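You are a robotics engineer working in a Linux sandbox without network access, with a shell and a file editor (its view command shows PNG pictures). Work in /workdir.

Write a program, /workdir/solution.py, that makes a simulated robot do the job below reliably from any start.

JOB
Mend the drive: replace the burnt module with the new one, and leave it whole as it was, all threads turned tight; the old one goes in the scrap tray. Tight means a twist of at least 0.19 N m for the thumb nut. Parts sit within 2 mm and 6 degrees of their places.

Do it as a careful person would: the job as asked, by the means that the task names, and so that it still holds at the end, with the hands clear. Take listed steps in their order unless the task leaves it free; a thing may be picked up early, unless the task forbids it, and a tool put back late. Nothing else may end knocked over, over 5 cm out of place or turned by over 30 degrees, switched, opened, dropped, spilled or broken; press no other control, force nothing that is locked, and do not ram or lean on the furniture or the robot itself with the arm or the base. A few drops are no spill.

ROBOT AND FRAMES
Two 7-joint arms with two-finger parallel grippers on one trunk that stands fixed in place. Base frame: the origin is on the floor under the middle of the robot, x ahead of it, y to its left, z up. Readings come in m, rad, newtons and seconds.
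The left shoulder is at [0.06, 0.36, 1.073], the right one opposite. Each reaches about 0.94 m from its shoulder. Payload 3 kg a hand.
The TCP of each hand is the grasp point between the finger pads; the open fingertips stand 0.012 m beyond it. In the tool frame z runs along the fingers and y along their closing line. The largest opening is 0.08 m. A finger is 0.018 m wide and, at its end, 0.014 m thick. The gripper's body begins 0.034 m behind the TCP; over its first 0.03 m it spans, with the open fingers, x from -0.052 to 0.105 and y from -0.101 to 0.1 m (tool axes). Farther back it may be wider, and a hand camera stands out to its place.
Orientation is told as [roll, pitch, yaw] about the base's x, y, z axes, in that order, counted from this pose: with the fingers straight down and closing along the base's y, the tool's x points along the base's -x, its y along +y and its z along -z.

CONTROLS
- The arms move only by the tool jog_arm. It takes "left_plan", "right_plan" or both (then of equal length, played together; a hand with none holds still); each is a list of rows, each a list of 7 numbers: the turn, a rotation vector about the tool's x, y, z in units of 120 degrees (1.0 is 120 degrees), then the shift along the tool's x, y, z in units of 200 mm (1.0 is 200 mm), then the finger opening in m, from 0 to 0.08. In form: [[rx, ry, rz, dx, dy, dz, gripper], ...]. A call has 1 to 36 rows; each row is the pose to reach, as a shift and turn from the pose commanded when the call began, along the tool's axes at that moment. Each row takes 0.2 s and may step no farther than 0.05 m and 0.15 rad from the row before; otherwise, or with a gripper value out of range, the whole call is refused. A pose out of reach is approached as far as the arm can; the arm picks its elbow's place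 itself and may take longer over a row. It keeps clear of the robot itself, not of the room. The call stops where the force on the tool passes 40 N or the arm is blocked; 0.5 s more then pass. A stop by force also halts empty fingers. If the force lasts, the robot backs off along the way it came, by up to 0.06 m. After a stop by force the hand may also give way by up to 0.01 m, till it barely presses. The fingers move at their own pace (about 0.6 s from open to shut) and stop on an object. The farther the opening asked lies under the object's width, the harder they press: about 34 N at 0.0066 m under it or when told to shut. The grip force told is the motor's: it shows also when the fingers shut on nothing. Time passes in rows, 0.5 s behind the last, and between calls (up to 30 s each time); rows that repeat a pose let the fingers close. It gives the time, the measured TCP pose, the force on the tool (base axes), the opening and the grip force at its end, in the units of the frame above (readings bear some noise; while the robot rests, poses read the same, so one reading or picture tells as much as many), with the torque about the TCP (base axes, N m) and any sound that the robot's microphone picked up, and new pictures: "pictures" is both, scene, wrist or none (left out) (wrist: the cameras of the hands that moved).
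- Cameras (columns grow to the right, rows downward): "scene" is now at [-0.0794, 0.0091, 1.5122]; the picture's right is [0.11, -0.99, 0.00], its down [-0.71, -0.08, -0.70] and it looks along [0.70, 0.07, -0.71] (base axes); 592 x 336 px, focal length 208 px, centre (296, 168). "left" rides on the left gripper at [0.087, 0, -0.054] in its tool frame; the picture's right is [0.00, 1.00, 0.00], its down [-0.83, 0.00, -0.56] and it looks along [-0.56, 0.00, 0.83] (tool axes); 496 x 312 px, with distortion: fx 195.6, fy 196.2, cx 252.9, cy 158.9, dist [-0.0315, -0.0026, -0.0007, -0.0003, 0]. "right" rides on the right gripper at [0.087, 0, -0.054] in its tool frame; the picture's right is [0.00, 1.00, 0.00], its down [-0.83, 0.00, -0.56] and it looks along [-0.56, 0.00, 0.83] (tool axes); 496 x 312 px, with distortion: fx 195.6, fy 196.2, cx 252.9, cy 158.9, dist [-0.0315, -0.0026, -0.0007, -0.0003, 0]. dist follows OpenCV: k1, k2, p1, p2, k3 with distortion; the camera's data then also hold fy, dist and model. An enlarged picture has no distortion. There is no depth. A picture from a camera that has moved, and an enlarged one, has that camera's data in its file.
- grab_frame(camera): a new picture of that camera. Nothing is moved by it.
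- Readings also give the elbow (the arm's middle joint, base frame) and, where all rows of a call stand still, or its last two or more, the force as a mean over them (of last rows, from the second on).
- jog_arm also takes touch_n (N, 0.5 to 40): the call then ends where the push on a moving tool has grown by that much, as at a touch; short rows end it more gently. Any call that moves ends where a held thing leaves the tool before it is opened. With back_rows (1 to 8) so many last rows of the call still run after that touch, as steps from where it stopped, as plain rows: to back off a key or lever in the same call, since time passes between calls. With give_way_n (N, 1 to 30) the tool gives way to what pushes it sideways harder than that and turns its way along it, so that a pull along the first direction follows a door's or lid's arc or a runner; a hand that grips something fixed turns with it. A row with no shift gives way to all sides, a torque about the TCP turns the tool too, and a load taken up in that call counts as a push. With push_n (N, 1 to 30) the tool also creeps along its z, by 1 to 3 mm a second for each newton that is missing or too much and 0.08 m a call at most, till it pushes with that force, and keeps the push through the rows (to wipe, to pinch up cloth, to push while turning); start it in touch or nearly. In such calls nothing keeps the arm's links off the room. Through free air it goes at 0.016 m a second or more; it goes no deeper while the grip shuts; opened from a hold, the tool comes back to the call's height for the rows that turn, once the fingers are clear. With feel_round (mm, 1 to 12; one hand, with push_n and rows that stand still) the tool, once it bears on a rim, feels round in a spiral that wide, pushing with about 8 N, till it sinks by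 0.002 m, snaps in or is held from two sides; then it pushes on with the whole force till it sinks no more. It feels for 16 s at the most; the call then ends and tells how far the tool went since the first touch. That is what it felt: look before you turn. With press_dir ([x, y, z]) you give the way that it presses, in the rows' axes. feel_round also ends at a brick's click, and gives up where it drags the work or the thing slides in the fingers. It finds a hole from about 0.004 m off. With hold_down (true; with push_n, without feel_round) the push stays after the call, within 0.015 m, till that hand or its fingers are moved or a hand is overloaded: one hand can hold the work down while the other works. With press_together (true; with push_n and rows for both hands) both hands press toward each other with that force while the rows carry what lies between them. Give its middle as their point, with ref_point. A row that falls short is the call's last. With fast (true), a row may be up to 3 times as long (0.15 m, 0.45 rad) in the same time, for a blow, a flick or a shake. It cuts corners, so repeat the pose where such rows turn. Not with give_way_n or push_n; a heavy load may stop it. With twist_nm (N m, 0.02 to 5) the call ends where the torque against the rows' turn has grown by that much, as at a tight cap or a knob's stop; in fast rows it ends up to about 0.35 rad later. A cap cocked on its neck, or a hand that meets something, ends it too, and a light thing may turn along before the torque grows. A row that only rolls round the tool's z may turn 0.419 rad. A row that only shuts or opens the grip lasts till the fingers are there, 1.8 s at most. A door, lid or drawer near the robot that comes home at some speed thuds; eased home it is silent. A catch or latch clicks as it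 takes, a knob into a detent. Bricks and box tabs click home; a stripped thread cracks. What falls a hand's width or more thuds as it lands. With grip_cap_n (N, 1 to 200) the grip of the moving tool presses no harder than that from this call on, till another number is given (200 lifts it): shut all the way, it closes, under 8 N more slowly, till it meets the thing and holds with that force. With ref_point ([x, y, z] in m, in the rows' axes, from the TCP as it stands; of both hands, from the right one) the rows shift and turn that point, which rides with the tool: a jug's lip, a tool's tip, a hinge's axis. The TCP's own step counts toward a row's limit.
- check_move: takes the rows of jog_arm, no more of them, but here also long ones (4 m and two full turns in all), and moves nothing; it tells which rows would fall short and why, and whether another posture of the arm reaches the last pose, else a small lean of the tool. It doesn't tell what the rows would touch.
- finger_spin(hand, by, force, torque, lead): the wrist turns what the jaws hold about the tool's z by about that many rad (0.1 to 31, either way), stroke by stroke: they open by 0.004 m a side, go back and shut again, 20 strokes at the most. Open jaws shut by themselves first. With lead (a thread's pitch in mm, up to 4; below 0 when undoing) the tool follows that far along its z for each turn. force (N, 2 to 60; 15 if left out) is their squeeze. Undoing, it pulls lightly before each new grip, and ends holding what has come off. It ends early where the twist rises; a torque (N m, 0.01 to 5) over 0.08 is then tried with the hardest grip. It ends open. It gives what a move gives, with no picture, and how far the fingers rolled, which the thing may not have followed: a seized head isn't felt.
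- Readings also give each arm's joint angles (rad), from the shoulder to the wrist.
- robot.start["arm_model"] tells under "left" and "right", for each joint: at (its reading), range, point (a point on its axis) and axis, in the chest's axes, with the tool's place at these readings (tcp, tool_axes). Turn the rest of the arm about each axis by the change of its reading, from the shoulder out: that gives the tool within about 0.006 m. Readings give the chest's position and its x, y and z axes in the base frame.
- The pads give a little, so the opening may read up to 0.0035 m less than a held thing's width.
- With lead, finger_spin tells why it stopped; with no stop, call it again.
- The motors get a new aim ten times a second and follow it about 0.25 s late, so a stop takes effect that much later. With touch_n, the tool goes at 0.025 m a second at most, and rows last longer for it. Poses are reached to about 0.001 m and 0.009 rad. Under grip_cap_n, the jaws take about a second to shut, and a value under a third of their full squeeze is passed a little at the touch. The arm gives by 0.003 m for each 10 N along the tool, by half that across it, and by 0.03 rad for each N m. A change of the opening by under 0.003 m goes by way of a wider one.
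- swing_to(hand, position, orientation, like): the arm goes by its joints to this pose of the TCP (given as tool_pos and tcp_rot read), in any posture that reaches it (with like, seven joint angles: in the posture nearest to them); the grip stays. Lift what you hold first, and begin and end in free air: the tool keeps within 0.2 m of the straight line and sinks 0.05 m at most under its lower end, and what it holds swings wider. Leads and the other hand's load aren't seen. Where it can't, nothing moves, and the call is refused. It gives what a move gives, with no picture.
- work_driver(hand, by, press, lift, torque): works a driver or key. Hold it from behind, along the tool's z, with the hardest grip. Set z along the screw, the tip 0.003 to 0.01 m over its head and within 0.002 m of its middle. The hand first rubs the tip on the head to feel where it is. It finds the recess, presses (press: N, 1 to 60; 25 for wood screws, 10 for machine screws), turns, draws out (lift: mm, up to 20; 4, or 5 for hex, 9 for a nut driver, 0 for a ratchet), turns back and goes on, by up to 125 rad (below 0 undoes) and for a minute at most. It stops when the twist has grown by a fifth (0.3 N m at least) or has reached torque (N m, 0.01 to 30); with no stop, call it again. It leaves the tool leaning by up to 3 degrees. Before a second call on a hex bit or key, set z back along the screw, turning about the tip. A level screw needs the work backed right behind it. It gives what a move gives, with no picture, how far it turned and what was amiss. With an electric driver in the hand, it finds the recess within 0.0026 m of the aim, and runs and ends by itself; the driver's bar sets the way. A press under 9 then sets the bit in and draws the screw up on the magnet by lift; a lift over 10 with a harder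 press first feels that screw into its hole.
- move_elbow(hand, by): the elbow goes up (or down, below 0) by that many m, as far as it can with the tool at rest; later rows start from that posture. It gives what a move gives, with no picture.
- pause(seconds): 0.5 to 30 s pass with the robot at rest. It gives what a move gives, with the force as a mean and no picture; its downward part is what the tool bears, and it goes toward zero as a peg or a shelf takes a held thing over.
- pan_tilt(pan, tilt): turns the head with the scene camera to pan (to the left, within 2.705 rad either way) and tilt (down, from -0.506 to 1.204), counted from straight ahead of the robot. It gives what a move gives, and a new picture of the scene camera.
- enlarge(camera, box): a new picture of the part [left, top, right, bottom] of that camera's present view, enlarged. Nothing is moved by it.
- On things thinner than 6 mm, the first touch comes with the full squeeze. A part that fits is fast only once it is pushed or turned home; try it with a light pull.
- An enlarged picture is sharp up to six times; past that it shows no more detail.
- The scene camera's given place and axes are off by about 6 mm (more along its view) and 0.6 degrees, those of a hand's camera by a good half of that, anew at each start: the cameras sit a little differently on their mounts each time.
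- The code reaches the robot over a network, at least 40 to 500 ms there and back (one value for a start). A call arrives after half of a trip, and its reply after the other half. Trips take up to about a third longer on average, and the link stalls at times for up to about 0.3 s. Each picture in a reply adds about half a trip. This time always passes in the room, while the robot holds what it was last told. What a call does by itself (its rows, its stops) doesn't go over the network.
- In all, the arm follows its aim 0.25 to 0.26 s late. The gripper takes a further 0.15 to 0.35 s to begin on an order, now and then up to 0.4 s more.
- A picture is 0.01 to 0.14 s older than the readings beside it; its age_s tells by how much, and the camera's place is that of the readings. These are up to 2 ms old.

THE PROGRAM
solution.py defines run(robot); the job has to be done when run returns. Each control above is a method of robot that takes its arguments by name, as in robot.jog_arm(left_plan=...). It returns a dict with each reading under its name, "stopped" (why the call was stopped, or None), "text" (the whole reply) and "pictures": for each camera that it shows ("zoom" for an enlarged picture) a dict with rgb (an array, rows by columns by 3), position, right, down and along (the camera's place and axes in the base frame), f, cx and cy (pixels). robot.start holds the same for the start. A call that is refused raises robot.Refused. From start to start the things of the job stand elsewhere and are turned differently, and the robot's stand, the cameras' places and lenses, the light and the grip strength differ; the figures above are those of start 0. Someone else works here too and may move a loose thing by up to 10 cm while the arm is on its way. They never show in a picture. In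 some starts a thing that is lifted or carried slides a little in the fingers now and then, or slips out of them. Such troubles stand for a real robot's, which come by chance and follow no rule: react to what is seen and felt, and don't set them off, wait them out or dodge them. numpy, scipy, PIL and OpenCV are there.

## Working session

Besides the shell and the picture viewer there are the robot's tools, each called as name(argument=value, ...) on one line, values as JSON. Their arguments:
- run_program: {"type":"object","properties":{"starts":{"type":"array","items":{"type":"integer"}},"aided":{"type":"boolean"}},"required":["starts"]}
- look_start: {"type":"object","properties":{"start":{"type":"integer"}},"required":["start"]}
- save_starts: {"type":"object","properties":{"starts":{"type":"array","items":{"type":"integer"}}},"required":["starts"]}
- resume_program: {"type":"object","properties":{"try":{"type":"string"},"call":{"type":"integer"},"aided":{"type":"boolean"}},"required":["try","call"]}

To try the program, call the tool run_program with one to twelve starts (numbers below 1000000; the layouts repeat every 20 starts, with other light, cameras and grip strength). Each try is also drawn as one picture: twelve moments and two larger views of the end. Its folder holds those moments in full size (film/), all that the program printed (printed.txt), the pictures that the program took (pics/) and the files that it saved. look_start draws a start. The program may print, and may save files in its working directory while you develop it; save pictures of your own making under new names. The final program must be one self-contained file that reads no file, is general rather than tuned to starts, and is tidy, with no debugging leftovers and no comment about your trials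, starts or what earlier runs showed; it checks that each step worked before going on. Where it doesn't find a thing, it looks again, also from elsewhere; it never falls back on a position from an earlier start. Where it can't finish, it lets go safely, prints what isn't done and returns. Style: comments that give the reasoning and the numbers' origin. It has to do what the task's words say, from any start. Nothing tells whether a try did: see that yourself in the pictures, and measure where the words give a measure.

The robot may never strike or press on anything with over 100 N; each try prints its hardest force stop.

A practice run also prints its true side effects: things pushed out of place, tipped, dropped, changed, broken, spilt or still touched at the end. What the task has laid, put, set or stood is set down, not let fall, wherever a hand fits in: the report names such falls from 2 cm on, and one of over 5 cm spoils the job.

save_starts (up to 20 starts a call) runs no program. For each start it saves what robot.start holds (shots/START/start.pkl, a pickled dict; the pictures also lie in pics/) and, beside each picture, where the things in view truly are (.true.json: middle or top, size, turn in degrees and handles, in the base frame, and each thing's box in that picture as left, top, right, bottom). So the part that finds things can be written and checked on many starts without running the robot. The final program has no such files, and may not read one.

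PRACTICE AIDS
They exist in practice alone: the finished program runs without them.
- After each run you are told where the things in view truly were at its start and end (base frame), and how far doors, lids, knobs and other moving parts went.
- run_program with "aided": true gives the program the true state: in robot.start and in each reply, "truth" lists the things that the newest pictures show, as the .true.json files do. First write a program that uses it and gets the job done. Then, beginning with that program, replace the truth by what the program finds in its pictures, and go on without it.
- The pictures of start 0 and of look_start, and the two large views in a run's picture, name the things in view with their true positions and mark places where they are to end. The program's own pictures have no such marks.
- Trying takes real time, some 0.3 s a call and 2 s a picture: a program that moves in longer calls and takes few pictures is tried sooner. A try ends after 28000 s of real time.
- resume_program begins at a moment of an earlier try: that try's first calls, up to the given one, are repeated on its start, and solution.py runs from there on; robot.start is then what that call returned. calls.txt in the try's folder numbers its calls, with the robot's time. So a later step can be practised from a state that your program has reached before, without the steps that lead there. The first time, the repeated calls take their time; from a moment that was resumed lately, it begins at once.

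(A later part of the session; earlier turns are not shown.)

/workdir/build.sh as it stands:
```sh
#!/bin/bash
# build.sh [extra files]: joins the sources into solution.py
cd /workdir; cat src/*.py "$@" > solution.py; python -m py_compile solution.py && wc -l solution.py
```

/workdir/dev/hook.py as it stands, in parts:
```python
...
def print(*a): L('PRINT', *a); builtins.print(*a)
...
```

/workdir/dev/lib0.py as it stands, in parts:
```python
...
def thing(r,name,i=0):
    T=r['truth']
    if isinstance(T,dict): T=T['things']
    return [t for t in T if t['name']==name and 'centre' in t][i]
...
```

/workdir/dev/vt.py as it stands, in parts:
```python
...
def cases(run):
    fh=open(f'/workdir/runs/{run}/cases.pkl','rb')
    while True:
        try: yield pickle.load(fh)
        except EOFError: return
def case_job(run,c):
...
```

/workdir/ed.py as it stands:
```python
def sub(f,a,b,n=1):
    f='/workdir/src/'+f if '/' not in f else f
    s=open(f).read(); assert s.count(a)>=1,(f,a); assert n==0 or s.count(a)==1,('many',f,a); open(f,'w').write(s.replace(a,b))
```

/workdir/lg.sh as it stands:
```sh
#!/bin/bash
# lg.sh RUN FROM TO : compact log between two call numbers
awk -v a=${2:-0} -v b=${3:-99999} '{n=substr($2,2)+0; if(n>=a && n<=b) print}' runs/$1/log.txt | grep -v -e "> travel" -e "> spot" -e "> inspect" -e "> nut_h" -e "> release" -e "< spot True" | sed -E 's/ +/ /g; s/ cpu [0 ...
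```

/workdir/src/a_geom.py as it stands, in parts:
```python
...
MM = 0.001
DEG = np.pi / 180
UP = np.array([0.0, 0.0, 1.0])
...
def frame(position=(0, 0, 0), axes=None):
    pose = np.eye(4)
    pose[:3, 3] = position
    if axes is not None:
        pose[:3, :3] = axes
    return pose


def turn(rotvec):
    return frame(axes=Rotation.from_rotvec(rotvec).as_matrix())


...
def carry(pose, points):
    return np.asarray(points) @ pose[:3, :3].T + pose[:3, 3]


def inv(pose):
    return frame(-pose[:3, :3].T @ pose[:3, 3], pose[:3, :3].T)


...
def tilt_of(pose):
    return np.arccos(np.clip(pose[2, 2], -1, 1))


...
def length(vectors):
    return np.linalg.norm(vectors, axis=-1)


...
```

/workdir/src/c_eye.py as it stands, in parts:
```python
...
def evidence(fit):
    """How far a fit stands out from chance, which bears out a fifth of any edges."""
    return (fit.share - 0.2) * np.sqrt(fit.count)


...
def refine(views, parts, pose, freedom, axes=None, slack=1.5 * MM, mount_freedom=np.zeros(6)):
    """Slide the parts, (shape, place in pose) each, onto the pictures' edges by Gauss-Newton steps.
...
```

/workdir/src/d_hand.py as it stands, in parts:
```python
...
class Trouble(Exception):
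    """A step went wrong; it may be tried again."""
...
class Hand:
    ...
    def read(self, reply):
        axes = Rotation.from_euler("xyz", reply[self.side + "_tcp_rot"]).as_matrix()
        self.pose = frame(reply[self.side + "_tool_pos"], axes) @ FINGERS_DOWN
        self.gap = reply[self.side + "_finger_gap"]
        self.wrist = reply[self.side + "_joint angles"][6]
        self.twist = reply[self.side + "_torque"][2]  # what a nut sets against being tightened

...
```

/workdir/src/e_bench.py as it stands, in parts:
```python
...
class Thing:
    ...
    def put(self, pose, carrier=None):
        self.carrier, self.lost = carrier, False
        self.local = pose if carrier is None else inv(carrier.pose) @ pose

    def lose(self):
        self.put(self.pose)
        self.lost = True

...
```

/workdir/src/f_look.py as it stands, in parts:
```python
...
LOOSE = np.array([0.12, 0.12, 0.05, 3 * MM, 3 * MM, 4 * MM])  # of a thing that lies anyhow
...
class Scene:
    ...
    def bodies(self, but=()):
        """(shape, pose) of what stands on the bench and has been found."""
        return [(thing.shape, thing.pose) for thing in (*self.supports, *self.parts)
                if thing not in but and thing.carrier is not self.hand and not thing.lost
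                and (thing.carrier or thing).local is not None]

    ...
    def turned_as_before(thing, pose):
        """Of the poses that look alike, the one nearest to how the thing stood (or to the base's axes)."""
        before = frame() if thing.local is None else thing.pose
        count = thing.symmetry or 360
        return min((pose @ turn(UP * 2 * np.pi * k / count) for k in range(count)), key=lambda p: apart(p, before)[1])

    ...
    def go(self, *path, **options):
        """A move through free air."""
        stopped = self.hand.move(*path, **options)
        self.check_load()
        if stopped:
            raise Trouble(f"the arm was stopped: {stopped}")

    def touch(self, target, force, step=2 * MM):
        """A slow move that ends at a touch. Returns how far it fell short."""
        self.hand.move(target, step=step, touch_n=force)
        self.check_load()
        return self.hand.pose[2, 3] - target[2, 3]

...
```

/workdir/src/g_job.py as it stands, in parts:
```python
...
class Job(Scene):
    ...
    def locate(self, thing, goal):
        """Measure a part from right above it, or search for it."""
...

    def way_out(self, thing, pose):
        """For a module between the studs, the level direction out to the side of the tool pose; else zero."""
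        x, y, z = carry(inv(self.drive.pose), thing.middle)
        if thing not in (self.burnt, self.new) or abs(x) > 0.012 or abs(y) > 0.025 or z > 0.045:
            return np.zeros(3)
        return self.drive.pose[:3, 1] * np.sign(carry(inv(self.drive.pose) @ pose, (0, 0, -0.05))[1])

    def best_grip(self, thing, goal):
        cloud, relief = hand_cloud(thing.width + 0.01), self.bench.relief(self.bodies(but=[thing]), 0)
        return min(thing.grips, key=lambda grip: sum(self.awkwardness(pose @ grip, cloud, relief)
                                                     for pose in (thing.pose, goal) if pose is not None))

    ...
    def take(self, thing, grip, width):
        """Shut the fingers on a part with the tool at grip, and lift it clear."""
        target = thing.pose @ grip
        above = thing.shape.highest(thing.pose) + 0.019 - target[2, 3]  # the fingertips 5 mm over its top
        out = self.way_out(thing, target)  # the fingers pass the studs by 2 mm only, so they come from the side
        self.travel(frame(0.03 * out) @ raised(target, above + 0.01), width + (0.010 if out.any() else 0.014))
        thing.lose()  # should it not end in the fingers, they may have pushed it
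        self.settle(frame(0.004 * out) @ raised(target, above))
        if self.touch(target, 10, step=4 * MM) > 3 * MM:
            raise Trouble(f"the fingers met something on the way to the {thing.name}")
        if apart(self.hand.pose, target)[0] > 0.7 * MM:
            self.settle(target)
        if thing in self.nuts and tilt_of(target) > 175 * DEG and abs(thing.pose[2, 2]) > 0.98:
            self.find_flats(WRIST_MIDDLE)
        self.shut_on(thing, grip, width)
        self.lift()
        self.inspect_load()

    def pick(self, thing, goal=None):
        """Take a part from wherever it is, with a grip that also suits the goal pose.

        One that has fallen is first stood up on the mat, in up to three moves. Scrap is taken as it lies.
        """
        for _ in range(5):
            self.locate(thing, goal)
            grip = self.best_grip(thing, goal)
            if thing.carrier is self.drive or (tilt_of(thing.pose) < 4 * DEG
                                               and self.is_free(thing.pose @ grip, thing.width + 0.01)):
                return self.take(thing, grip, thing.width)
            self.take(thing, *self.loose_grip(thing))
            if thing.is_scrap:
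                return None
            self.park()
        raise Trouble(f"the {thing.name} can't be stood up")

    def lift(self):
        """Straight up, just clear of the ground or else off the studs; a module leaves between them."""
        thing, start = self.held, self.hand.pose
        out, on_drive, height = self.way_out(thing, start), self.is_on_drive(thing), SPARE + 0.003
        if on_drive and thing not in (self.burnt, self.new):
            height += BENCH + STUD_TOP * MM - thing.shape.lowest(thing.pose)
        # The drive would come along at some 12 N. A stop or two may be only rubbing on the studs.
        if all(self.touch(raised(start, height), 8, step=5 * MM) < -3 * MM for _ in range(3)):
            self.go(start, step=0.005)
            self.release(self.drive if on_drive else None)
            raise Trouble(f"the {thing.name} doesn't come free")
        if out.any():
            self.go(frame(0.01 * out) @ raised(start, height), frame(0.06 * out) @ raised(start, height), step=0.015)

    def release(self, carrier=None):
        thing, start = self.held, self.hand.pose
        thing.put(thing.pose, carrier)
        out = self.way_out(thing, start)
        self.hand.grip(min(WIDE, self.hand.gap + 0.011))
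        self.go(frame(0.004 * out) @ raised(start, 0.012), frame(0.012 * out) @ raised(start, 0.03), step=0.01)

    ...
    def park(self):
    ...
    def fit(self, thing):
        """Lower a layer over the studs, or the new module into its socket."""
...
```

```bash
cd /workdir; ./lg.sh 042_start18 470 560 | head -150
```

```text
1046.7 #470 jog n1 rz-0.00 d [1. 0.5 -0.] g35.0 -> [669.1 64.5 843.2] j7 1.30 gap 34.5 F [0.4, -0.1, 0.4] Tz 0.0 
1048.2 #471 jog n1 rz0.00 d [0. 0. 0.] g20.5 -> [669.2 64.6 843.1] j7 1.29 gap 23.9 F [-0.1, 0.5, 0.2] Tz -0.01 
1051.4 #472 jog n12 rz4.71 d [0. 0. 0.7] g20.5 {'twist_nm': 0.12} -> [668.6 64.5 842.4] j7 -2.95 gap 23.9 F [-3.5, 0.4, 0.8] Tz -0.02 
1055.2 #473 jog n13 rz-4.71 d [-0. -0. -0.] g35.0 -> [670.3 65.1 842.1] j7 1.29 gap 34.5 F [-0.3, 0.4, 0.7] Tz 0.01 
1055.2 #474 match m158_474_drive 0.65 n1015 e14.2 (691.1 92.6 740.0 y-128.3 t0.0) ERR [0.1 -0.4 0.] y-0.3 tilt 0
1055.2 #474 match m159_474_first_nut 0.60 n89 e3.8 (669.0 64.6 826.2 y-105.7 t0.4) ERR [0.1 0.6 -0.3] y-10.7 tilt 0
1055.2 #474 < nut_height 0.0032199344129746343 (669.0 64.6 826.2 y152.2 t0.0) ERR [-0. 0.6 -0.3] y22.2 tilt 0
1058.7 #475 jog n1 rz0.00 d [0. 0. 0.] g20.5 -> [669.4 64.5 842.2] j7 1.29 gap 23.8 F [-0.5, 0.9, -0.6] Tz 0.0 
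1062.0 #476 jog n12 rz4.71 d [0. 0. 0.7] g20.5 {'twist_nm': 0.12} -> [668.6 64.5 841.4] j7 -2.96 gap 23.8 F [-4.0, 0.1, 1.6] Tz 0.01 
1065.9 #477 jog n13 rz-4.71 d [-0. -0. -0.] g35.0 -> [669. 64.8 841.4] j7 1.30 gap 34.9 F [0.0, 0.6, -0.3] Tz 0.02 
1065.9 #478 match m160_478_drive 0.64 n1025 e14.1 (691.4 92.4 740.0 y-128.2 t0.0) ERR [0.4 0.4 0.] y-0.2 tilt 0
1065.9 #478 match m161_478_first_nut 0.60 n85 e3.7 (669.4 64.3 825.5 y-105.6 t0.5) ERR [0.4 0.3 -0.] y-10.6 tilt 0
1065.9 #478 < nut_height 0.002462497896623561 (669.3 64.4 825.5 y152.1 t0.0) ERR [0.3 0.4 -0.] y22.1 tilt 0
1069.0 #479 jog n1 rz0.00 d [0. 0. 0.] g20.5 -> [669.2 64.7 841.5] j7 1.29 gap 23.9 F [-0.2, -0.2, 0.1] Tz -0.01 
1072.3 #480 jog n12 rz4.71 d [0. 0. 0.7] g20.5 {'twist_nm': 0.12} -> [668.1 64.7 840.6] j7 -2.95 gap 23.9 F [-4.1, -1.4, 0.9] Tz -0.06 
1076.3 #481 jog n13 rz-4.71 d [-0. -0. -0.] g35.0 -> [670.3 65.8 840.5] j7 1.31 gap 34.8 F [0.6, 0.4, -0.5] Tz 0.02 
1076.3 #482 match m162_482_drive 0.65 n1027 e14.5 (691.4 92.7 740.0 y-128.4 t0.0) ERR [0.4 0.7 0.] y0.6 tilt 0
1076.3 #482 match m163_482_first_nut 0.61 n83 e3.8 (669.1 64.7 824.8 y-105.8 t0.5) ERR [0.2 0.7 -0.7] y-9.8 tilt 0
1076.3 #482 < nut_height 0.0018136680516381842 (669.1 64.7 824.8 y151.8 t0.0) ERR [0.1 0.7 -0.7] y-22.2 tilt 0
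1079.1 #483 jog n1 rz0.00 d [0.7 0.2 -0.4] g35.0 -> [668.9 64. 841.8] j7 1.30 gap 34.8 F [-0.4, -0.2, 1.2] Tz 0.03 
1080.5 #484 jog n1 rz0.00 d [0. 0. 0.] g20.5 -> [668.4 64.1 840.5] j7 1.30 gap 23.8 F [0.4, -0.5, 0.3] Tz -0.01 
1083.7 #485 jog n12 rz4.71 d [0. 0. 0.7] g20.5 {'twist_nm': 0.12} -> [668.8 64.2 840.] j7 -2.94 gap 23.8 F [-3.1, -0.8, -0.3] Tz 0.03 
1087.5 #486 jog n13 rz-4.71 d [-0. -0. -0.] g35.0 -> [668.9 63.8 840.3] j7 1.32 gap 34.7 F [0.5, -0.2, -0.8] Tz -0.02 
1087.5 #487 match m164_487_drive 0.64 n1025 e14.1 (691.1 92.4 740.0 y-128.5 t0.0) ERR [0.1 0.4 0.] y0.5 tilt 0
1087.5 #487 match m165_487_first_nut 0.62 n93 e4.1 (668.8 64.4 824.1 y-105.9 t0.4) ERR [-0.1 0.4 -0.4] y-10.9 tilt 0
1087.5 #487 < nut_height 0.00113473198469205 (668.8 64.4 824.1 y152.2 t0.0) ERR [-0.2 0.4 -0.4] y22.2 tilt 0
1090.6 #488 jog n1 rz0.00 d [0. 0. 0.] g20.5 -> [668.6 64.3 840.2] j7 1.31 gap 23.6 F [-0.3, -0.9, 0.4] Tz -0.01 
1093.9 #489 jog n12 rz4.71 d [0. 0. 0.7] g20.5 {'twist_nm': 0.12} -> [668.4 64.3 839.5] j7 -2.94 gap 23.6 F [-3.4, 0.9, 0.3] Tz -0.02 
1098.2 #490 jog n13 rz-4.71 d [-0. -0. -0.] g35.0 -> [669.2 64.6 840.7] j7 1.31 gap 34.8 F [-0.2, 0.1, -0.2] Tz -0.01 
1098.2 #491 match m166_491_drive 0.63 n1036 e13.7 (690.9 92.3 740.0 y-128.6 t0.0) ERR [-0.1 0.3 0.] y0.4 tilt 0
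1098.2 #491 match m167_491_first_nut 0.59 n86 e3.7 (668.5 64.4 823.3 y-106.0 t0.5) ERR [0.6 0.5 -0.2] y-11.0 tilt 0
1098.2 #491 < nut_height 0.0002982296896119063 (668.5 64.5 823.3 y152.1 t0.0) ERR [0.5 0.5 -0.2] y22.1 tilt 0
1100.9 #492 jog n1 rz0.00 d [-0.5 0.1 0.9] g35.0 -> [668.5 65.2 839.4] j7 1.30 gap 34.8 F [0.1, 0.2, -0.1] Tz -0.01 
1102.3 #493 jog n1 rz0.00 d [0. 0. 0.] g20.5 -> [668.8 65. 839.5] j7 1.30 gap 24.0 F [0.7, -0.9, 0.3] Tz -0.01 
1105.4 #494 jog n11 rz4.43 d [0. 0. 0.7] g20.5 {'twist_nm': 0.12} -> [667.2 64.4 838.6] j7 -2.68 gap 24.0 F [-5.0, 0.2, 2.6] Tz 0.01 
1109.1 #495 jog n11 rz-3.93 d [-0. -0. -0.] g35.0 -> [669. 65. 837.8] j7 0.87 gap 34.5 F [0.1, -0.1, 0.0] Tz -0.02 
1109.1 #496 match m168_496_drive 0.63 n1024 e13.7 (691.1 92.3 740.0 y-128.7 t0.0) ERR [0.1 0.3 0.] y0.3 tilt 0
1109.1 #496 match m169_496_first_nut 0.62 n87 e3.9 (668.9 64.6 822.6 y-106.1 t0.2) ERR [0.8 0.6 0.1] y17.9 tilt 0
1109.1 #496 < nut_height -0.00038823033959878295 (668.9 64.7 822.6 y168.6 t0.0) ERR [0.9 0.7 0.1] y-22.4 tilt 0
1109.1 #496 < turns 5.961
1109.1 #496 > screw_on second nut
1109.1 #496 > start_nut second nut
1109.1 #496 > pick second nut
1113.5 #497 jog n10 rz0.73 d [-180.5 29.1 33.9] g80.0 -> [801.6 190. 804.4] j7 -0.02 gap 80.0 F [-0.4, -0.1, 0.2] Tz 0.02 
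1113.5 #498 match m170_498_second_nut 0.71 n85 e4.7 (801.5 189.5 740.0 y82.1 t0.0) ERR [-0.5 -0.5 0.5] y-21.9 tilt 0
1113.5 #498 > take second nut
1115.9 #499 jog n2 rz-0.00 d [-0.3 -0.4 20.] g38.5 -> [801.4 190.4 784.3] j7 -0.01 gap 38.8 F [0.2, 0.5, -0.8] Tz -0.03 
1117.1 #500 jog n2 rz-0.00 d [-0.2 -0.9 10.3] g38.5 -> [802.5 188.9 774.9] j7 -0.01 gap 38.8 F [-0.5, -0.3, 0.9] Tz -0.02 
1118.2 #501 jog n1 rz-0.00 d [1.1 0.4 0.9] g38.5 -> [801.3 189.7 773.6] j7 -0.01 gap 38.8 F [-1.0, -0.3, -0.3] Tz 0.02 
1120.0 #502 jog n5 rz-0.00 d [-0.3 -0.2 17.6] g38.5 {'touch_n': 10} -> [801.3 188.9 756.4] j7 -0.01 gap 38.8 F [-0.2, 0.6, -0.4] Tz 0.02 
1121.1 #503 jog n1 rz-0.00 d [-0.1 0.6 0.4] g38.5 -> [801.7 189.4 756.1] j7 -0.01 gap 38.8 F [-0.2, -0.9, 0.1] Tz 0.01 
1122.5 #504 jog n1 rz0.00 d [0. 0. 0.] g20.5 -> [801.6 189.6 755.8] j7 -0.01 gap 23.8 F [-0.4, -0.4, 0.2] Tz -0.01 
1123.8 #505 jog n1 rz0.00 d [0. 0. 0.] g0.0 -> [801.6 189.6 755.8] j7 -0.01 gap 23.2 F [0.1, -1.3, -0.5] Tz 0.0 
1123.8 #505 > lift
1125.4 #506 jog n4 rz-0.00 d [-0.1 0. -17.] g0.0 {'touch_n': 8} -> [801.6 189.3 773.9] j7 -0.01 gap 23.2 F [0.4, -0.3, -0.2] Tz 0.02 
1125.4 #507 match m171_507_second_nut 0.69 n73 e4.1 (801.1 189.3 758.0 y82.0 t1.3) ERR [-0.7 -0.7 0.5] y-22.0 tilt 0
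1125.4 #507 < held True second nut tool off grip [0.1 0.2 0.3] [-0. -1.6 -0.] ERR [-0.7 -0.7 0.5] y-22.0 tilt 0
1129.8 #508 jog n14 rz-1.33 d [76.8 -79.5 -92.] g0.0 -> [713.7 121.9 863.1] j7 1.30 gap 23.2 F [-0.8, -0.1, -0.2] Tz -0.02 
1129.8 #508 > line_up
1129.8 #509 match m172_509_second_nut 0.70 n71 e4.2 (713.6 121.1 847.8 y158.0 t2.0) ERR [-0.3 -0.7 0.3] y-22.0 tilt 1
1129.8 #509 < held True second nut tool off grip [-0.3 0.3 0.5] [0. -1.8 -0.] ERR [-0.3 -0.7 0.3] y-22.0 tilt 1
1129.8 #510 match m173_510_drive 0.65 n942 e13.8 (690.7 91.8 740.0 y-128.5 t0.0) ERR [-0.3 -0.2 0.] y0.5 tilt 0
1133.4 #511 jog n1 rz0.01 d [1. 0.2 10.] g0.0 -> [714.7 120.6 853.9] j7 1.30 gap 23.2 F [0.4, -0.1, 0.3] Tz 0.0 
1133.4 #511 INJECT drop second nut (714.7 119.7 838.5 y158.0 t1.9)
1135.0 #512 jog n1 rz0.00 d [0. 0. 0.] g27.2 -> [714.6 120.6 853.7] j7 1.31 gap 27.6 F [0.0, 0.3, -0.3] Tz 0.03 
1136.7 #513 jog n4 rz0.00 d [-0.1 0. -12.] g27.2 -> [714.1 121.9 865.4] j7 1.31 gap 27.6 F [-0.6, -0.4, 0.5] Tz 0.0 
1136.7 #513 !! TROUBLE the second nut slipped out of the fingers
1136.7 #513 PRINT Trying again, as the second nut slipped out of the fingers.
1136.7 #513 > recover
1138.0 #514 jog n1 rz0.00 d [0. 0. 0.] g35.0 -> [714.5 121.4 865.7] j7 1.31 gap 35.4 F [-0.3, 0.1, 0.2] Tz -0.01 
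1139.7 #515 jog n4 rz0.00 d [-0.1 0.1 -30.] g35.0 -> [714.7 121.1 896.6] j7 1.32 gap 35.4 F [-0.3, 0.5, -0.2] Tz -0.03 
1139.7 #515 > screw_on second nut
1139.7 #515 > start_nut second nut
1139.7 #515 > pick second nut
1139.7 #515 > seek second nut
1144.3 #516 jog n19 rz2.10 d [-15.1 26.7 -43.3] g35.0 -> [695.5 144.9 939.7] j7 -0.65 gap 35.4 F [0.4, 0.3, 0.6] Tz 0.03 
1144.3 #517 match m174_517_drive 0.65 n1193 e15.4 (690.5 91.6 740.0 y-128.7 t0.0) ERR [-0.5 -0.4 0.] y0.3 tilt 0
1144.3 #517 match m175_517_second_nut 0.39 n54 e1.4 (765.2 65.5 740.0 y-0.0 t0.0) ERR [52.2 -55.5 -88.5] y2.0 tilt 0
1144.3 #517 match m176_517_second_nut 0.42 n75 e1.9 (819.1 369.1 753.0 y-48.7 t90.0) ERR [111. 242.4 -83.] y-1.7 tilt 0
1144.3 #517 match m177_517_second_nut 0.24 n76 e0.3 (898.0 299.6 753.0 y-54.2 t90.0) ERR [179. 174.2 -83.] y-7.2 tilt 0
1144.3 #517 match m178_517_second_nut 0.18 n70 e-0.1 (644.6 -145.2 828.0 y-0.0 t0.0) ERR [-23.4 -209.2 5.5] y-11.0 tilt 0
1144.3 #517 match m179_517_second_nut 0.25 n46 e0.3 (1134.5 59.4 755.0 y-180.0 t180.0) ERR [421.5 -61.6 -88.5] y2.0 tilt 0
1144.3 #518 match m180_518_second_nut 0.70 n90 e4.8 (714.5 118.0 825.8 y158.0 t1.2) ERR [1.4 -2.9 -2.7] y-20.0 tilt 0
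1144.3 #518 match m181_518_second_nut 0.31 n74 e1.0 (765.0 65.6 740.0 y0.0 t0.0) ERR [52. -55.4 -88.5] y2.0 tilt 0
1144.3 #518 match m182_518_second_nut 0.29 n44 e0.6 (647.7 99.9 753.0 y128.1 t90.0) ERR [-24.9 41.8 -77.] y-17.9 tilt 0
1144.3 #518 match m183_518_second_nut 0.34 n94 e1.3 (649.8 137.7 770.3 y50.2 t90.0) ERR [-57.5 11.9 -65.7] y7.2 tilt 0
1144.3 #518 match m184_518_second_nut 0.24 n88 e0.4 (760.0 -25.4 753.0 y134.9 t90.0) ERR [86.7 -84. -77.] y-11.1 tilt 0
1144.3 #518 match m185_518_second_nut 0.24 n86 e0.4 (702.7 -62.6 753.0 y-155.8 t90.0) ERR [31.6 -119.7 -77.] y13.2 tilt 0
1144.3 #518 > confirm second nut
1156.7 #519 jog n17 rz-1.85 d [-32.7 -0.9 48.7] g80.0 -> [714.2 118.4 891.4] j7 1.09 gap 79.4 F [0.9, -0.5, 0.4] Tz -0.03 
1161.9 #521 jog n19 rz2.10 d [0. -0.5 -0.] g80.0 -> [715. 118.2 891.5] j7 -0.83 gap 79.4 F [0.4, 0.9, 0.9] Tz -0.02 
1167.1 #523 jog n19 rz2.10 d [0.1 -0.7 0.5] g80.0 -> [714. 117.5 890.6] j7 -2.77 gap 79.4 F [-0.2, 0.2, 0.0] Tz 0.01 
1167.1 #524 match m186_524_second_nut 0.72 n263 e8.4 (713.2 120.2 828.7 y-120.0 t0.2) ERR [0.2 -0.8 0.2] y17.0 tilt 0
1167.1 #524 < confirm True (713.2 120.2 828.7 y158.0 t0.2) ERR [0.2 -0.8 0.2] y-20.0 tilt 0
1167.1 #524 > take second nut
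1174.8 #525 jog n4 rz0.26 d [-1.1 -3.3 17.6] g38.5 -> [714.4 121.7 873.5] j7 -3.02 gap 38.2 F [-0.3, 0.0, -0.2] Tz 0.0 
1176.1 #526 jog n2 rz0.00 d [-0.6 1.8 10.7] g38.5 -> [712.4 120.1 863.2] j7 -3.01 gap 38.2 F [-0.2, -0.2, -0.7] Tz -0.02 
1177.1 #527 jog n1 rz0.00 d [0.7 -0.4 0.4] g38.5 -> [713.6 120.2 861.9] j7 -3.02 gap 38.2 F [-0.6, 0.2, 0.7] Tz 0.01 
1178.2 #528 jog n1 rz-0.01 d [-0.4 0.1 -0.9] g38.5 -> [713.6 120.6 862.6] j7 -3.02 gap 38.2 F [0.5, 0.4, -0.3] Tz -0.01 
1180.1 #529 jog n5 rz0.00 d [-0.3 0.4 17.9] g38.5 {'touch_n': 10} -> [713. 119.7 843.9] j7 -3.01 gap 38.2 F [0.0, 0.1, -0.2] Tz -0.01 
1181.2 #530 jog n1 rz0.00 d [-0. -0.6 -0.8] g38.5 -> [712.9 120.5 846.] j7 -3.01 gap 38.2 F [0.3, 0.2, 0.1] Tz 0.0 
1182.3 #531 jog n1 rz-0.01 d [0.3 0.1 1.3] g38.5 -> [712.6 120.6 844.3] j7 -3.00 gap 38.2 F [-0.1, 0.5, -0.5] Tz 0.02 
1183.3 #532 jog n1 rz0.00 d [0.7 0.1 -0.4] g38.5 -> [712.8 119.8 844.6] j7 -3.01 gap 38.2 F [0.7, -0.3, -0.8] Tz 0.0 
1184.8 #533 jog n1 rz0.00 d [0. 0. 0.] g20.5 -> [713.2 120.4 844.5] j7 -3.01 gap 23.7 F [0.9, 1.6, 0.5] Tz -0.04 
1186.2 #534 jog n1 rz0.00 d [0. 0. 0.] g0.0 -> [713.2 120.4 844.5] j7 -3.01 gap 23.6 F [-1.3, 2.3, 0.7] Tz -0.06 
1186.2 #534 > lift
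1187.7 #535 jog n5 rz0.00 d [0. 0.1 -22.] g0.0 {'touch_n': 8} -> [712.7 120.2 846.1] j7 -3.01 gap 23.6 F [0.3, 0.2, -0.1] Tz 0.04 TOUCH3ged by as much 
1189.1 #536 jog n5 rz0.00 d [0.4 -0.3 -20.4] g0.0 {'touch_n': 8} -> [712.8 120.5 845.1] j7 -3.01 gap 23.6 F [1.1, -0.2, 0.1] Tz -0.01 TOUCH3ged by as much 
1190.5 #537 jog n5 rz0.00 d [0.5 0.1 -21.4] g0.0 {'touch_n': 8} -> [714.1 120.1 848.6] j7 -3.01 gap 23.6 F [0.0, 1.8, 7.6] Tz 0.01 TOUCH3ged by as much 
1191.5 #538 jog n1 rz0.00 d [-1. 0. 4.1] g0.0 -> [714.2 120. 848.6] j7 -3.01 gap 23.5 F [-3.6, 2.6, 13.4] Tz 0.0 
1193.4 #539 jog n1 rz0.00 d [0. 0. 0.] g34.5 -> [714.2 119.8 848.6] j7 -3.00 gap 34.4 F [0.5, -0.8, -0.2] Tz -0.01 ['heard: thud']
1195.1 #540 jog n4 rz-0.00 d [0.1 -0.1 -30.] g34.5 -> [712.3 120.1 870.5] j7 -3.01 gap 34.4 F [0.1, -0.2, -0.3] Tz -0.01 
1195.1 #540 !! TROUBLE the second nut doesn't come free
1195.1 #540 PRINT Trying again, as the second nut doesn't come free.
1195.1 #540 > recover
1196.5 #541 jog n1 rz0.00 d [0. 0. 0.] g44.4 -> [712.3 119.8 870.4] j7 -3.01 gap 44.1 F [0.2, 0.5, 0.1] Tz 0.0 
1198.2 #542 jog n4 rz0.00 d [-0.1 0.2 -30.] g44.4 -> [712.1 120.5 900.1] j7 -3.02 gap 44.1 F [0.2, 0.3, 0.8] Tz -0.03 
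1198.2 #542 > screw_on second nut
1198.2 #542 > straddle second nut
1203.9 #543 jog n24 rz-2.83 d [1.3 -0.2 6.9] g60.0 -> [713.9 120. 893.3] j7 -0.40 gap 60.3 F [-0.6, 0.6, -0.5] Tz -0.01 
1208.2 #544 jog n17 rz-1.89 d [-0.2 0.2 4.7] g60.0 -> [714. 119.9 889.1] j7 1.32 gap 60.3 F [-0.6, -0.3, -0.4] Tz 0.03 
1208.2 #545 match m187_545_drive 0.62 n1083 e13.9 (690.5 91.6 740.0 y-128.0 t0.0) ERR [-0.5 -0.4 0.] y0.0 tilt 0
1208.2 #545 match m188_545_second_nut 0.03 n76 e-1.4 (712.4 120.3 817.2 y-105.3 t0.2) ERR [44.4 56.3 -5.3] y17.7 tilt 0
1208.2 #545 < nut_height None (713.5 120.6 832.6 y159.1 t0.3) ERR [45.5 56.6 10.1] y12.1 tilt 0
1215.1 #546 jog n21 rz2.33 d [-0.7 0.4 0.3] g60.0 -> [714. 120.6 888.2] j7 -0.81 gap 60.3 F [0.5, 0.3, 0.8] Tz 0.01 
1215.1 #547 match m189_547_drive 0.66 n1312 e16.7 (690.3 91.4 740.0 y-128.0 t0.0) ERR [-0.7 -0.6 0.] y0.0 tilt 0
1215.1 #547 match m190_547_second_nut 0.13 n88 e-0.6 (712.5 120.0 831.7 y-105.5 t0.1) ERR [44.5 56. 9.2] y17.5 tilt 0
1215.1 #547 < nut_height None (713.6 120.2 832.6 y158.8 t0.3) ERR [45.5 56.2 10.1] y11.8 tilt 0
1221.8 #548 jog n21 rz2.36 d [0.2 -0.4 -0.1] g60.0 -> [713.5 120.9 887.8] j7 -2.99 gap 60.3 F [0.3, 0.6, -0.4] Tz 0.01 
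1221.8 #549 match m191_549_drive 0.58 n1319 e13.9 (690.2 91.9 740.0 y-127.9 t0.0) ERR [-0.8 -0.1 0.] y0.1 tilt 0
1221.8 #549 match m192_549_second_nut 0.09 n86 e-1.1 (712.0 120.7 824.0 y-105.5 t0.2) ERR [44. 56.7 1.5] y17.5 tilt 0
1221.8 #549 < nut_height None (713.1 120.9 832.6 y158.9 t0.3) ERR [45.1 56.9 10.1] y11.9 tilt 0
1229.3 #550 jog n24 rz-2.83 d [-0. -0.2 -0.3] g60.0 -> [713.9 120.8 888.7] j7 -0.40 gap 60.3 F [-0.2, -0.7, 0.4] Tz 0.01 
1233.8 #551 jog n18 rz-1.89 d [0.7 -0.4 0.1] g60.0 -> [712.3 120.7 888.5] j7 1.33 gap 60.3 F [-0.2, 0.6, 1.0] Tz 0.04 
1233.8 #552 match m193_552_drive 0.64 n1088 e14.4 (690.8 91.7 740.0 y-128.0 t0.0) ERR [-0.2 -0.3 0.] y-0.0 tilt 0
1233.8 #552 match m194_552_second_nut 0.03 n86 e-1.6 (712.7 120.4 817.8 y-105.3 t0.1) ERR [44.7 56.4 -4.7] y17.7 tilt 0
1233.8 #552 < nut_height None (713.8 120.6 832.6 y159.0 t0.3) ERR [45.8 56.6 10.1] y12.0 tilt 0
1233.8 #552 < straddle False (713.8 120.6 832.6 y159.0 t0.3) ERR [45.8 56.6 10.1] y12.0 tilt 0
1233.8 #552 > start_nut second nut
1233.8 #552 > pick second nut
1233.8 #552 > seek second nut
1240.2 #553 jog n19 rz2.11 d [-16. 24.1 -51.6] g60.0 -> [696. 145.3 940.] j7 -0.64 gap 60.3 F [-0.2, 0.2, 0.2] Tz -0.01 
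1240.2 #554 match m195_554_drive 0.69 n1195 e16.9 (690.3 91.5 740.0 y-128.1 t0.0) ERR [-0.7 -0.5 0.] y-0.1 tilt 0
1240.2 #554 match m196_554_second_nut 0.34 n76 e1.2 (819.2 369.5 753.0 y40.8 t90.0) ERR [156.1 299.9 -77.] y-16.2 tilt 0
1240.2 #554 match m197_554_second_nut 0.22 n71 e0.2 (906.0 291.9 753.0 y-47.5 t90.0) ERR [232.5 222.8 -77.] y-14.5 tilt 0
1240.2 #554 match m198_554_second_nut 0.22 n36 e0.1 (630.4 -352.4 753.0 y142.5 t90.0) ERR [-75.1 -309.5 1.] y18.5 tilt 90
1240.2 #554 match m199_554_second_nut 0.35 n69 e1.3 (711.8 -40.0 755.0 y180.0 t180.0) ERR [1.8 -3. -4.5] y11.0 tilt 90
1240.2 #554 match m200_554_second_nut 0.29 n41 e0.6 (570.6 -156.3 753.0 y56.4 t90.0) ERR [-135.3 -113.1 1.] y22.4 tilt 90
1240.2 #555 match m201_555_second_nut 0.42 n24 e1.1 (712.0 112.9 797.2 y159.0 t5.7) ERR [44.5 48.3 -25.3] y12.0 tilt 0
1240.2 #555 match m202_555_second_nut 0.53 n85 e3.0 (717.2 -37.8 753.0 y169.4 t90.0) ERR [-0.2 0.6 1.] y0.4 tilt 90
```

```bash
cd /workdir; mkdir -p old/c12a; cp src/*.py old/c12a/; cat > /tmp/e1.py <<'EOF'
from ed import sub
sub('f_look.py', '''            thing.lose()
            return False
        thing.put(self.turned_as_before(thing, fit.pose))
        return True
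''', '''            thing.lose()
            return False
        thing.put(self.turned_as_before(thing, self.right_way_up(views, thing, fit.pose)))
        return True

    @staticmethod
    def right_way_up(views, thing, pose):
        """A layer looks much alike either way up. The few edges that differ tell best in close fits to each picture."""
        parts = [(thing.shape, frame())]
        flipped = refine(views, parts, pose @ frame(UP * thing.size[2]) @ turn((np.pi, 0, 0)), LOOSE, slack=0.8 * MM).pose
        return max(pose, flipped, key=lambda way: sum(max(0, evidence(refine([view], parts, way, LOOSE / 5, slack=0.6 * MM)))
                                                      for view in views))
''')
sub('g_job.py', '''            self.locate(thing, goal)
            grip = self.best_grip(thing, goal)
''', '''            self.locate(thing, goal)
            if thing in self.nuts and self.is_on_stud(thing):  # the thread may have taken it, so it has to be turned
                thing.put(thing.pose, self.drive)
                self.turns[thing] = 0.0
                raise Trouble(f"the {thing.name} has dropped onto its stud")
            grip = self.best_grip(thing, goal)
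''')
sub('g_job.py', '''            self.park()
        raise Trouble(f"the {thing.name} can't be stood up")
''', '''            self.park()
            thing.lose()  # so that it is seen from all sides again
        raise Trouble(f"the {thing.name} can't be stood up")
''')
sub('g_job.py', '''    def way_out(self, thing, pose):''', '''    def is_on_stud(self, nut):
        x, y, z = carry(inv(self.drive.pose @ nut.seat), nut.pose[:3, 3])
        return np.hypot(x, y) < 2.5 * MM and -2 * MM < z < 9 * MM and tilt_of(nut.pose) < 10 * DEG

    def way_out(self, thing, pose):''')
sub('g_job.py', '''            self.go(start, step=0.005)
            self.release(''', '''            self.touch(start, 3)
            self.release(''')
EOF
PYTHONPATH=. python /tmp/e1.py
cat > dev/t38.py <<'EOF'
exec(open('/workdir/dev/vt.py').read())
n=bad=0
for run in sorted(sum((glob.glob('/workdir/runs/%s_*'%r) for r in sys.argv[1:]),[])):
    run=run.split('/')[-1]
    try: cs=[c for c in cases(run) if len(c['views'])==3 and c['truth'] and c['fit'][0]>0.4]
    except Exception as e: continue
    for c in cs:
        try: job,views,t=case_job(run,c)
        except Exception as e: print('skip',run,c['name'],e); continue
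        pose=c['fit'][2]
        if length(carry(pose,UP*t.size[2]/2)-c['truth']['centre'])>0.004: continue
        for v in views: v.others=job.bodies(but=[t])
        p=job.right_way_up(views,t,pose); tt=c['truth']['tilt']; n+=1
        w=abs(tilt_of(p)/DEG-tt)>30; ww=abs(tilt_of(pose)/DEG-tt)>30; bad+=w
        if w or ww or p is not pose: print(run,c['name'],'true',tt,'was %.0f now %.0f'%(tilt_of(pose)/DEG,tilt_of(p)/DEG),'WRONG' if w else '', 'flipped' if p is not pose else '')
print(n,bad)
EOF
ls runs | cut -d_ -f1 | sort -u | tr '\n' ' '; time python dev/t38.py 042 041 040 039 038 037 036
```

```text
002 003 004 005 006 007 008 009 010 011 012 013 014 015 016 017 018 019 020 021 022 023 024 025 026 027 028 029 030 031 032 033 034 035 036 037 038 039 040 041 042 043 042_start14 m152_398_finger_guard true 0 was 180 now 0  flipped
042_start14 m161_419_finger_guard true 90 was 90 now 90  flipped
042_start14 m169_441_finger_guard true 19 was 161 now 19  flipped
042_start19 m150_503_finger_guard true 90 was 90 now 90  flipped
76 0
real	0m17.783s
user	0m17.449s
sys	0m0.203s
```

```bash
cd /workdir; diff -r old/c12a src; ./build.sh dev/hook.py dev/inject.py
```

```text
diff -r old/c12a/f_look.py src/f_look.py
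265c265
<         thing.put(self.turned_as_before(thing, fit.pose))
---
>         thing.put(self.turned_as_before(thing, self.right_way_up(views, thing, fit.pose)))
266a267,274
> 
>     @staticmethod
>     def right_way_up(views, thing, pose):
>         """A layer looks much alike either way up. The few edges that differ tell best in close fits to each picture."""
>         parts = [(thing.shape, frame())]
>         flipped = refine(views, parts, pose @ frame(UP * thing.size[2]) @ turn((np.pi, 0, 0)), LOOSE, slack=0.8 * MM).pose
>         return max(pose, flipped, key=lambda way: sum(max(0, evidence(refine([view], parts, way, LOOSE / 5, slack=0.6 * MM)))
>                                                       for view in views))
diff -r old/c12a/g_job.py src/g_job.py
130a131,134
>     def is_on_stud(self, nut):
>         x, y, z = carry(inv(self.drive.pose @ nut.seat), nut.pose[:3, 3])
>         return np.hypot(x, y) < 2.5 * MM and -2 * MM < z < 9 * MM and tilt_of(nut.pose) < 10 * DEG
> 
192a197,200
>             if thing in self.nuts and self.is_on_stud(thing):  # the thread may have taken it, so it has to be turned
>                 thing.put(thing.pose, self.drive)
>                 self.turns[thing] = 0.0
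>                 raise Trouble(f"the {thing.name} has dropped onto its stud")
200a209
>             thing.lose()  # so that it is seen from all sides again
211c220
<             self.go(start, step=0.005)
---
>             self.touch(start, 3)
2023 solution.py
```

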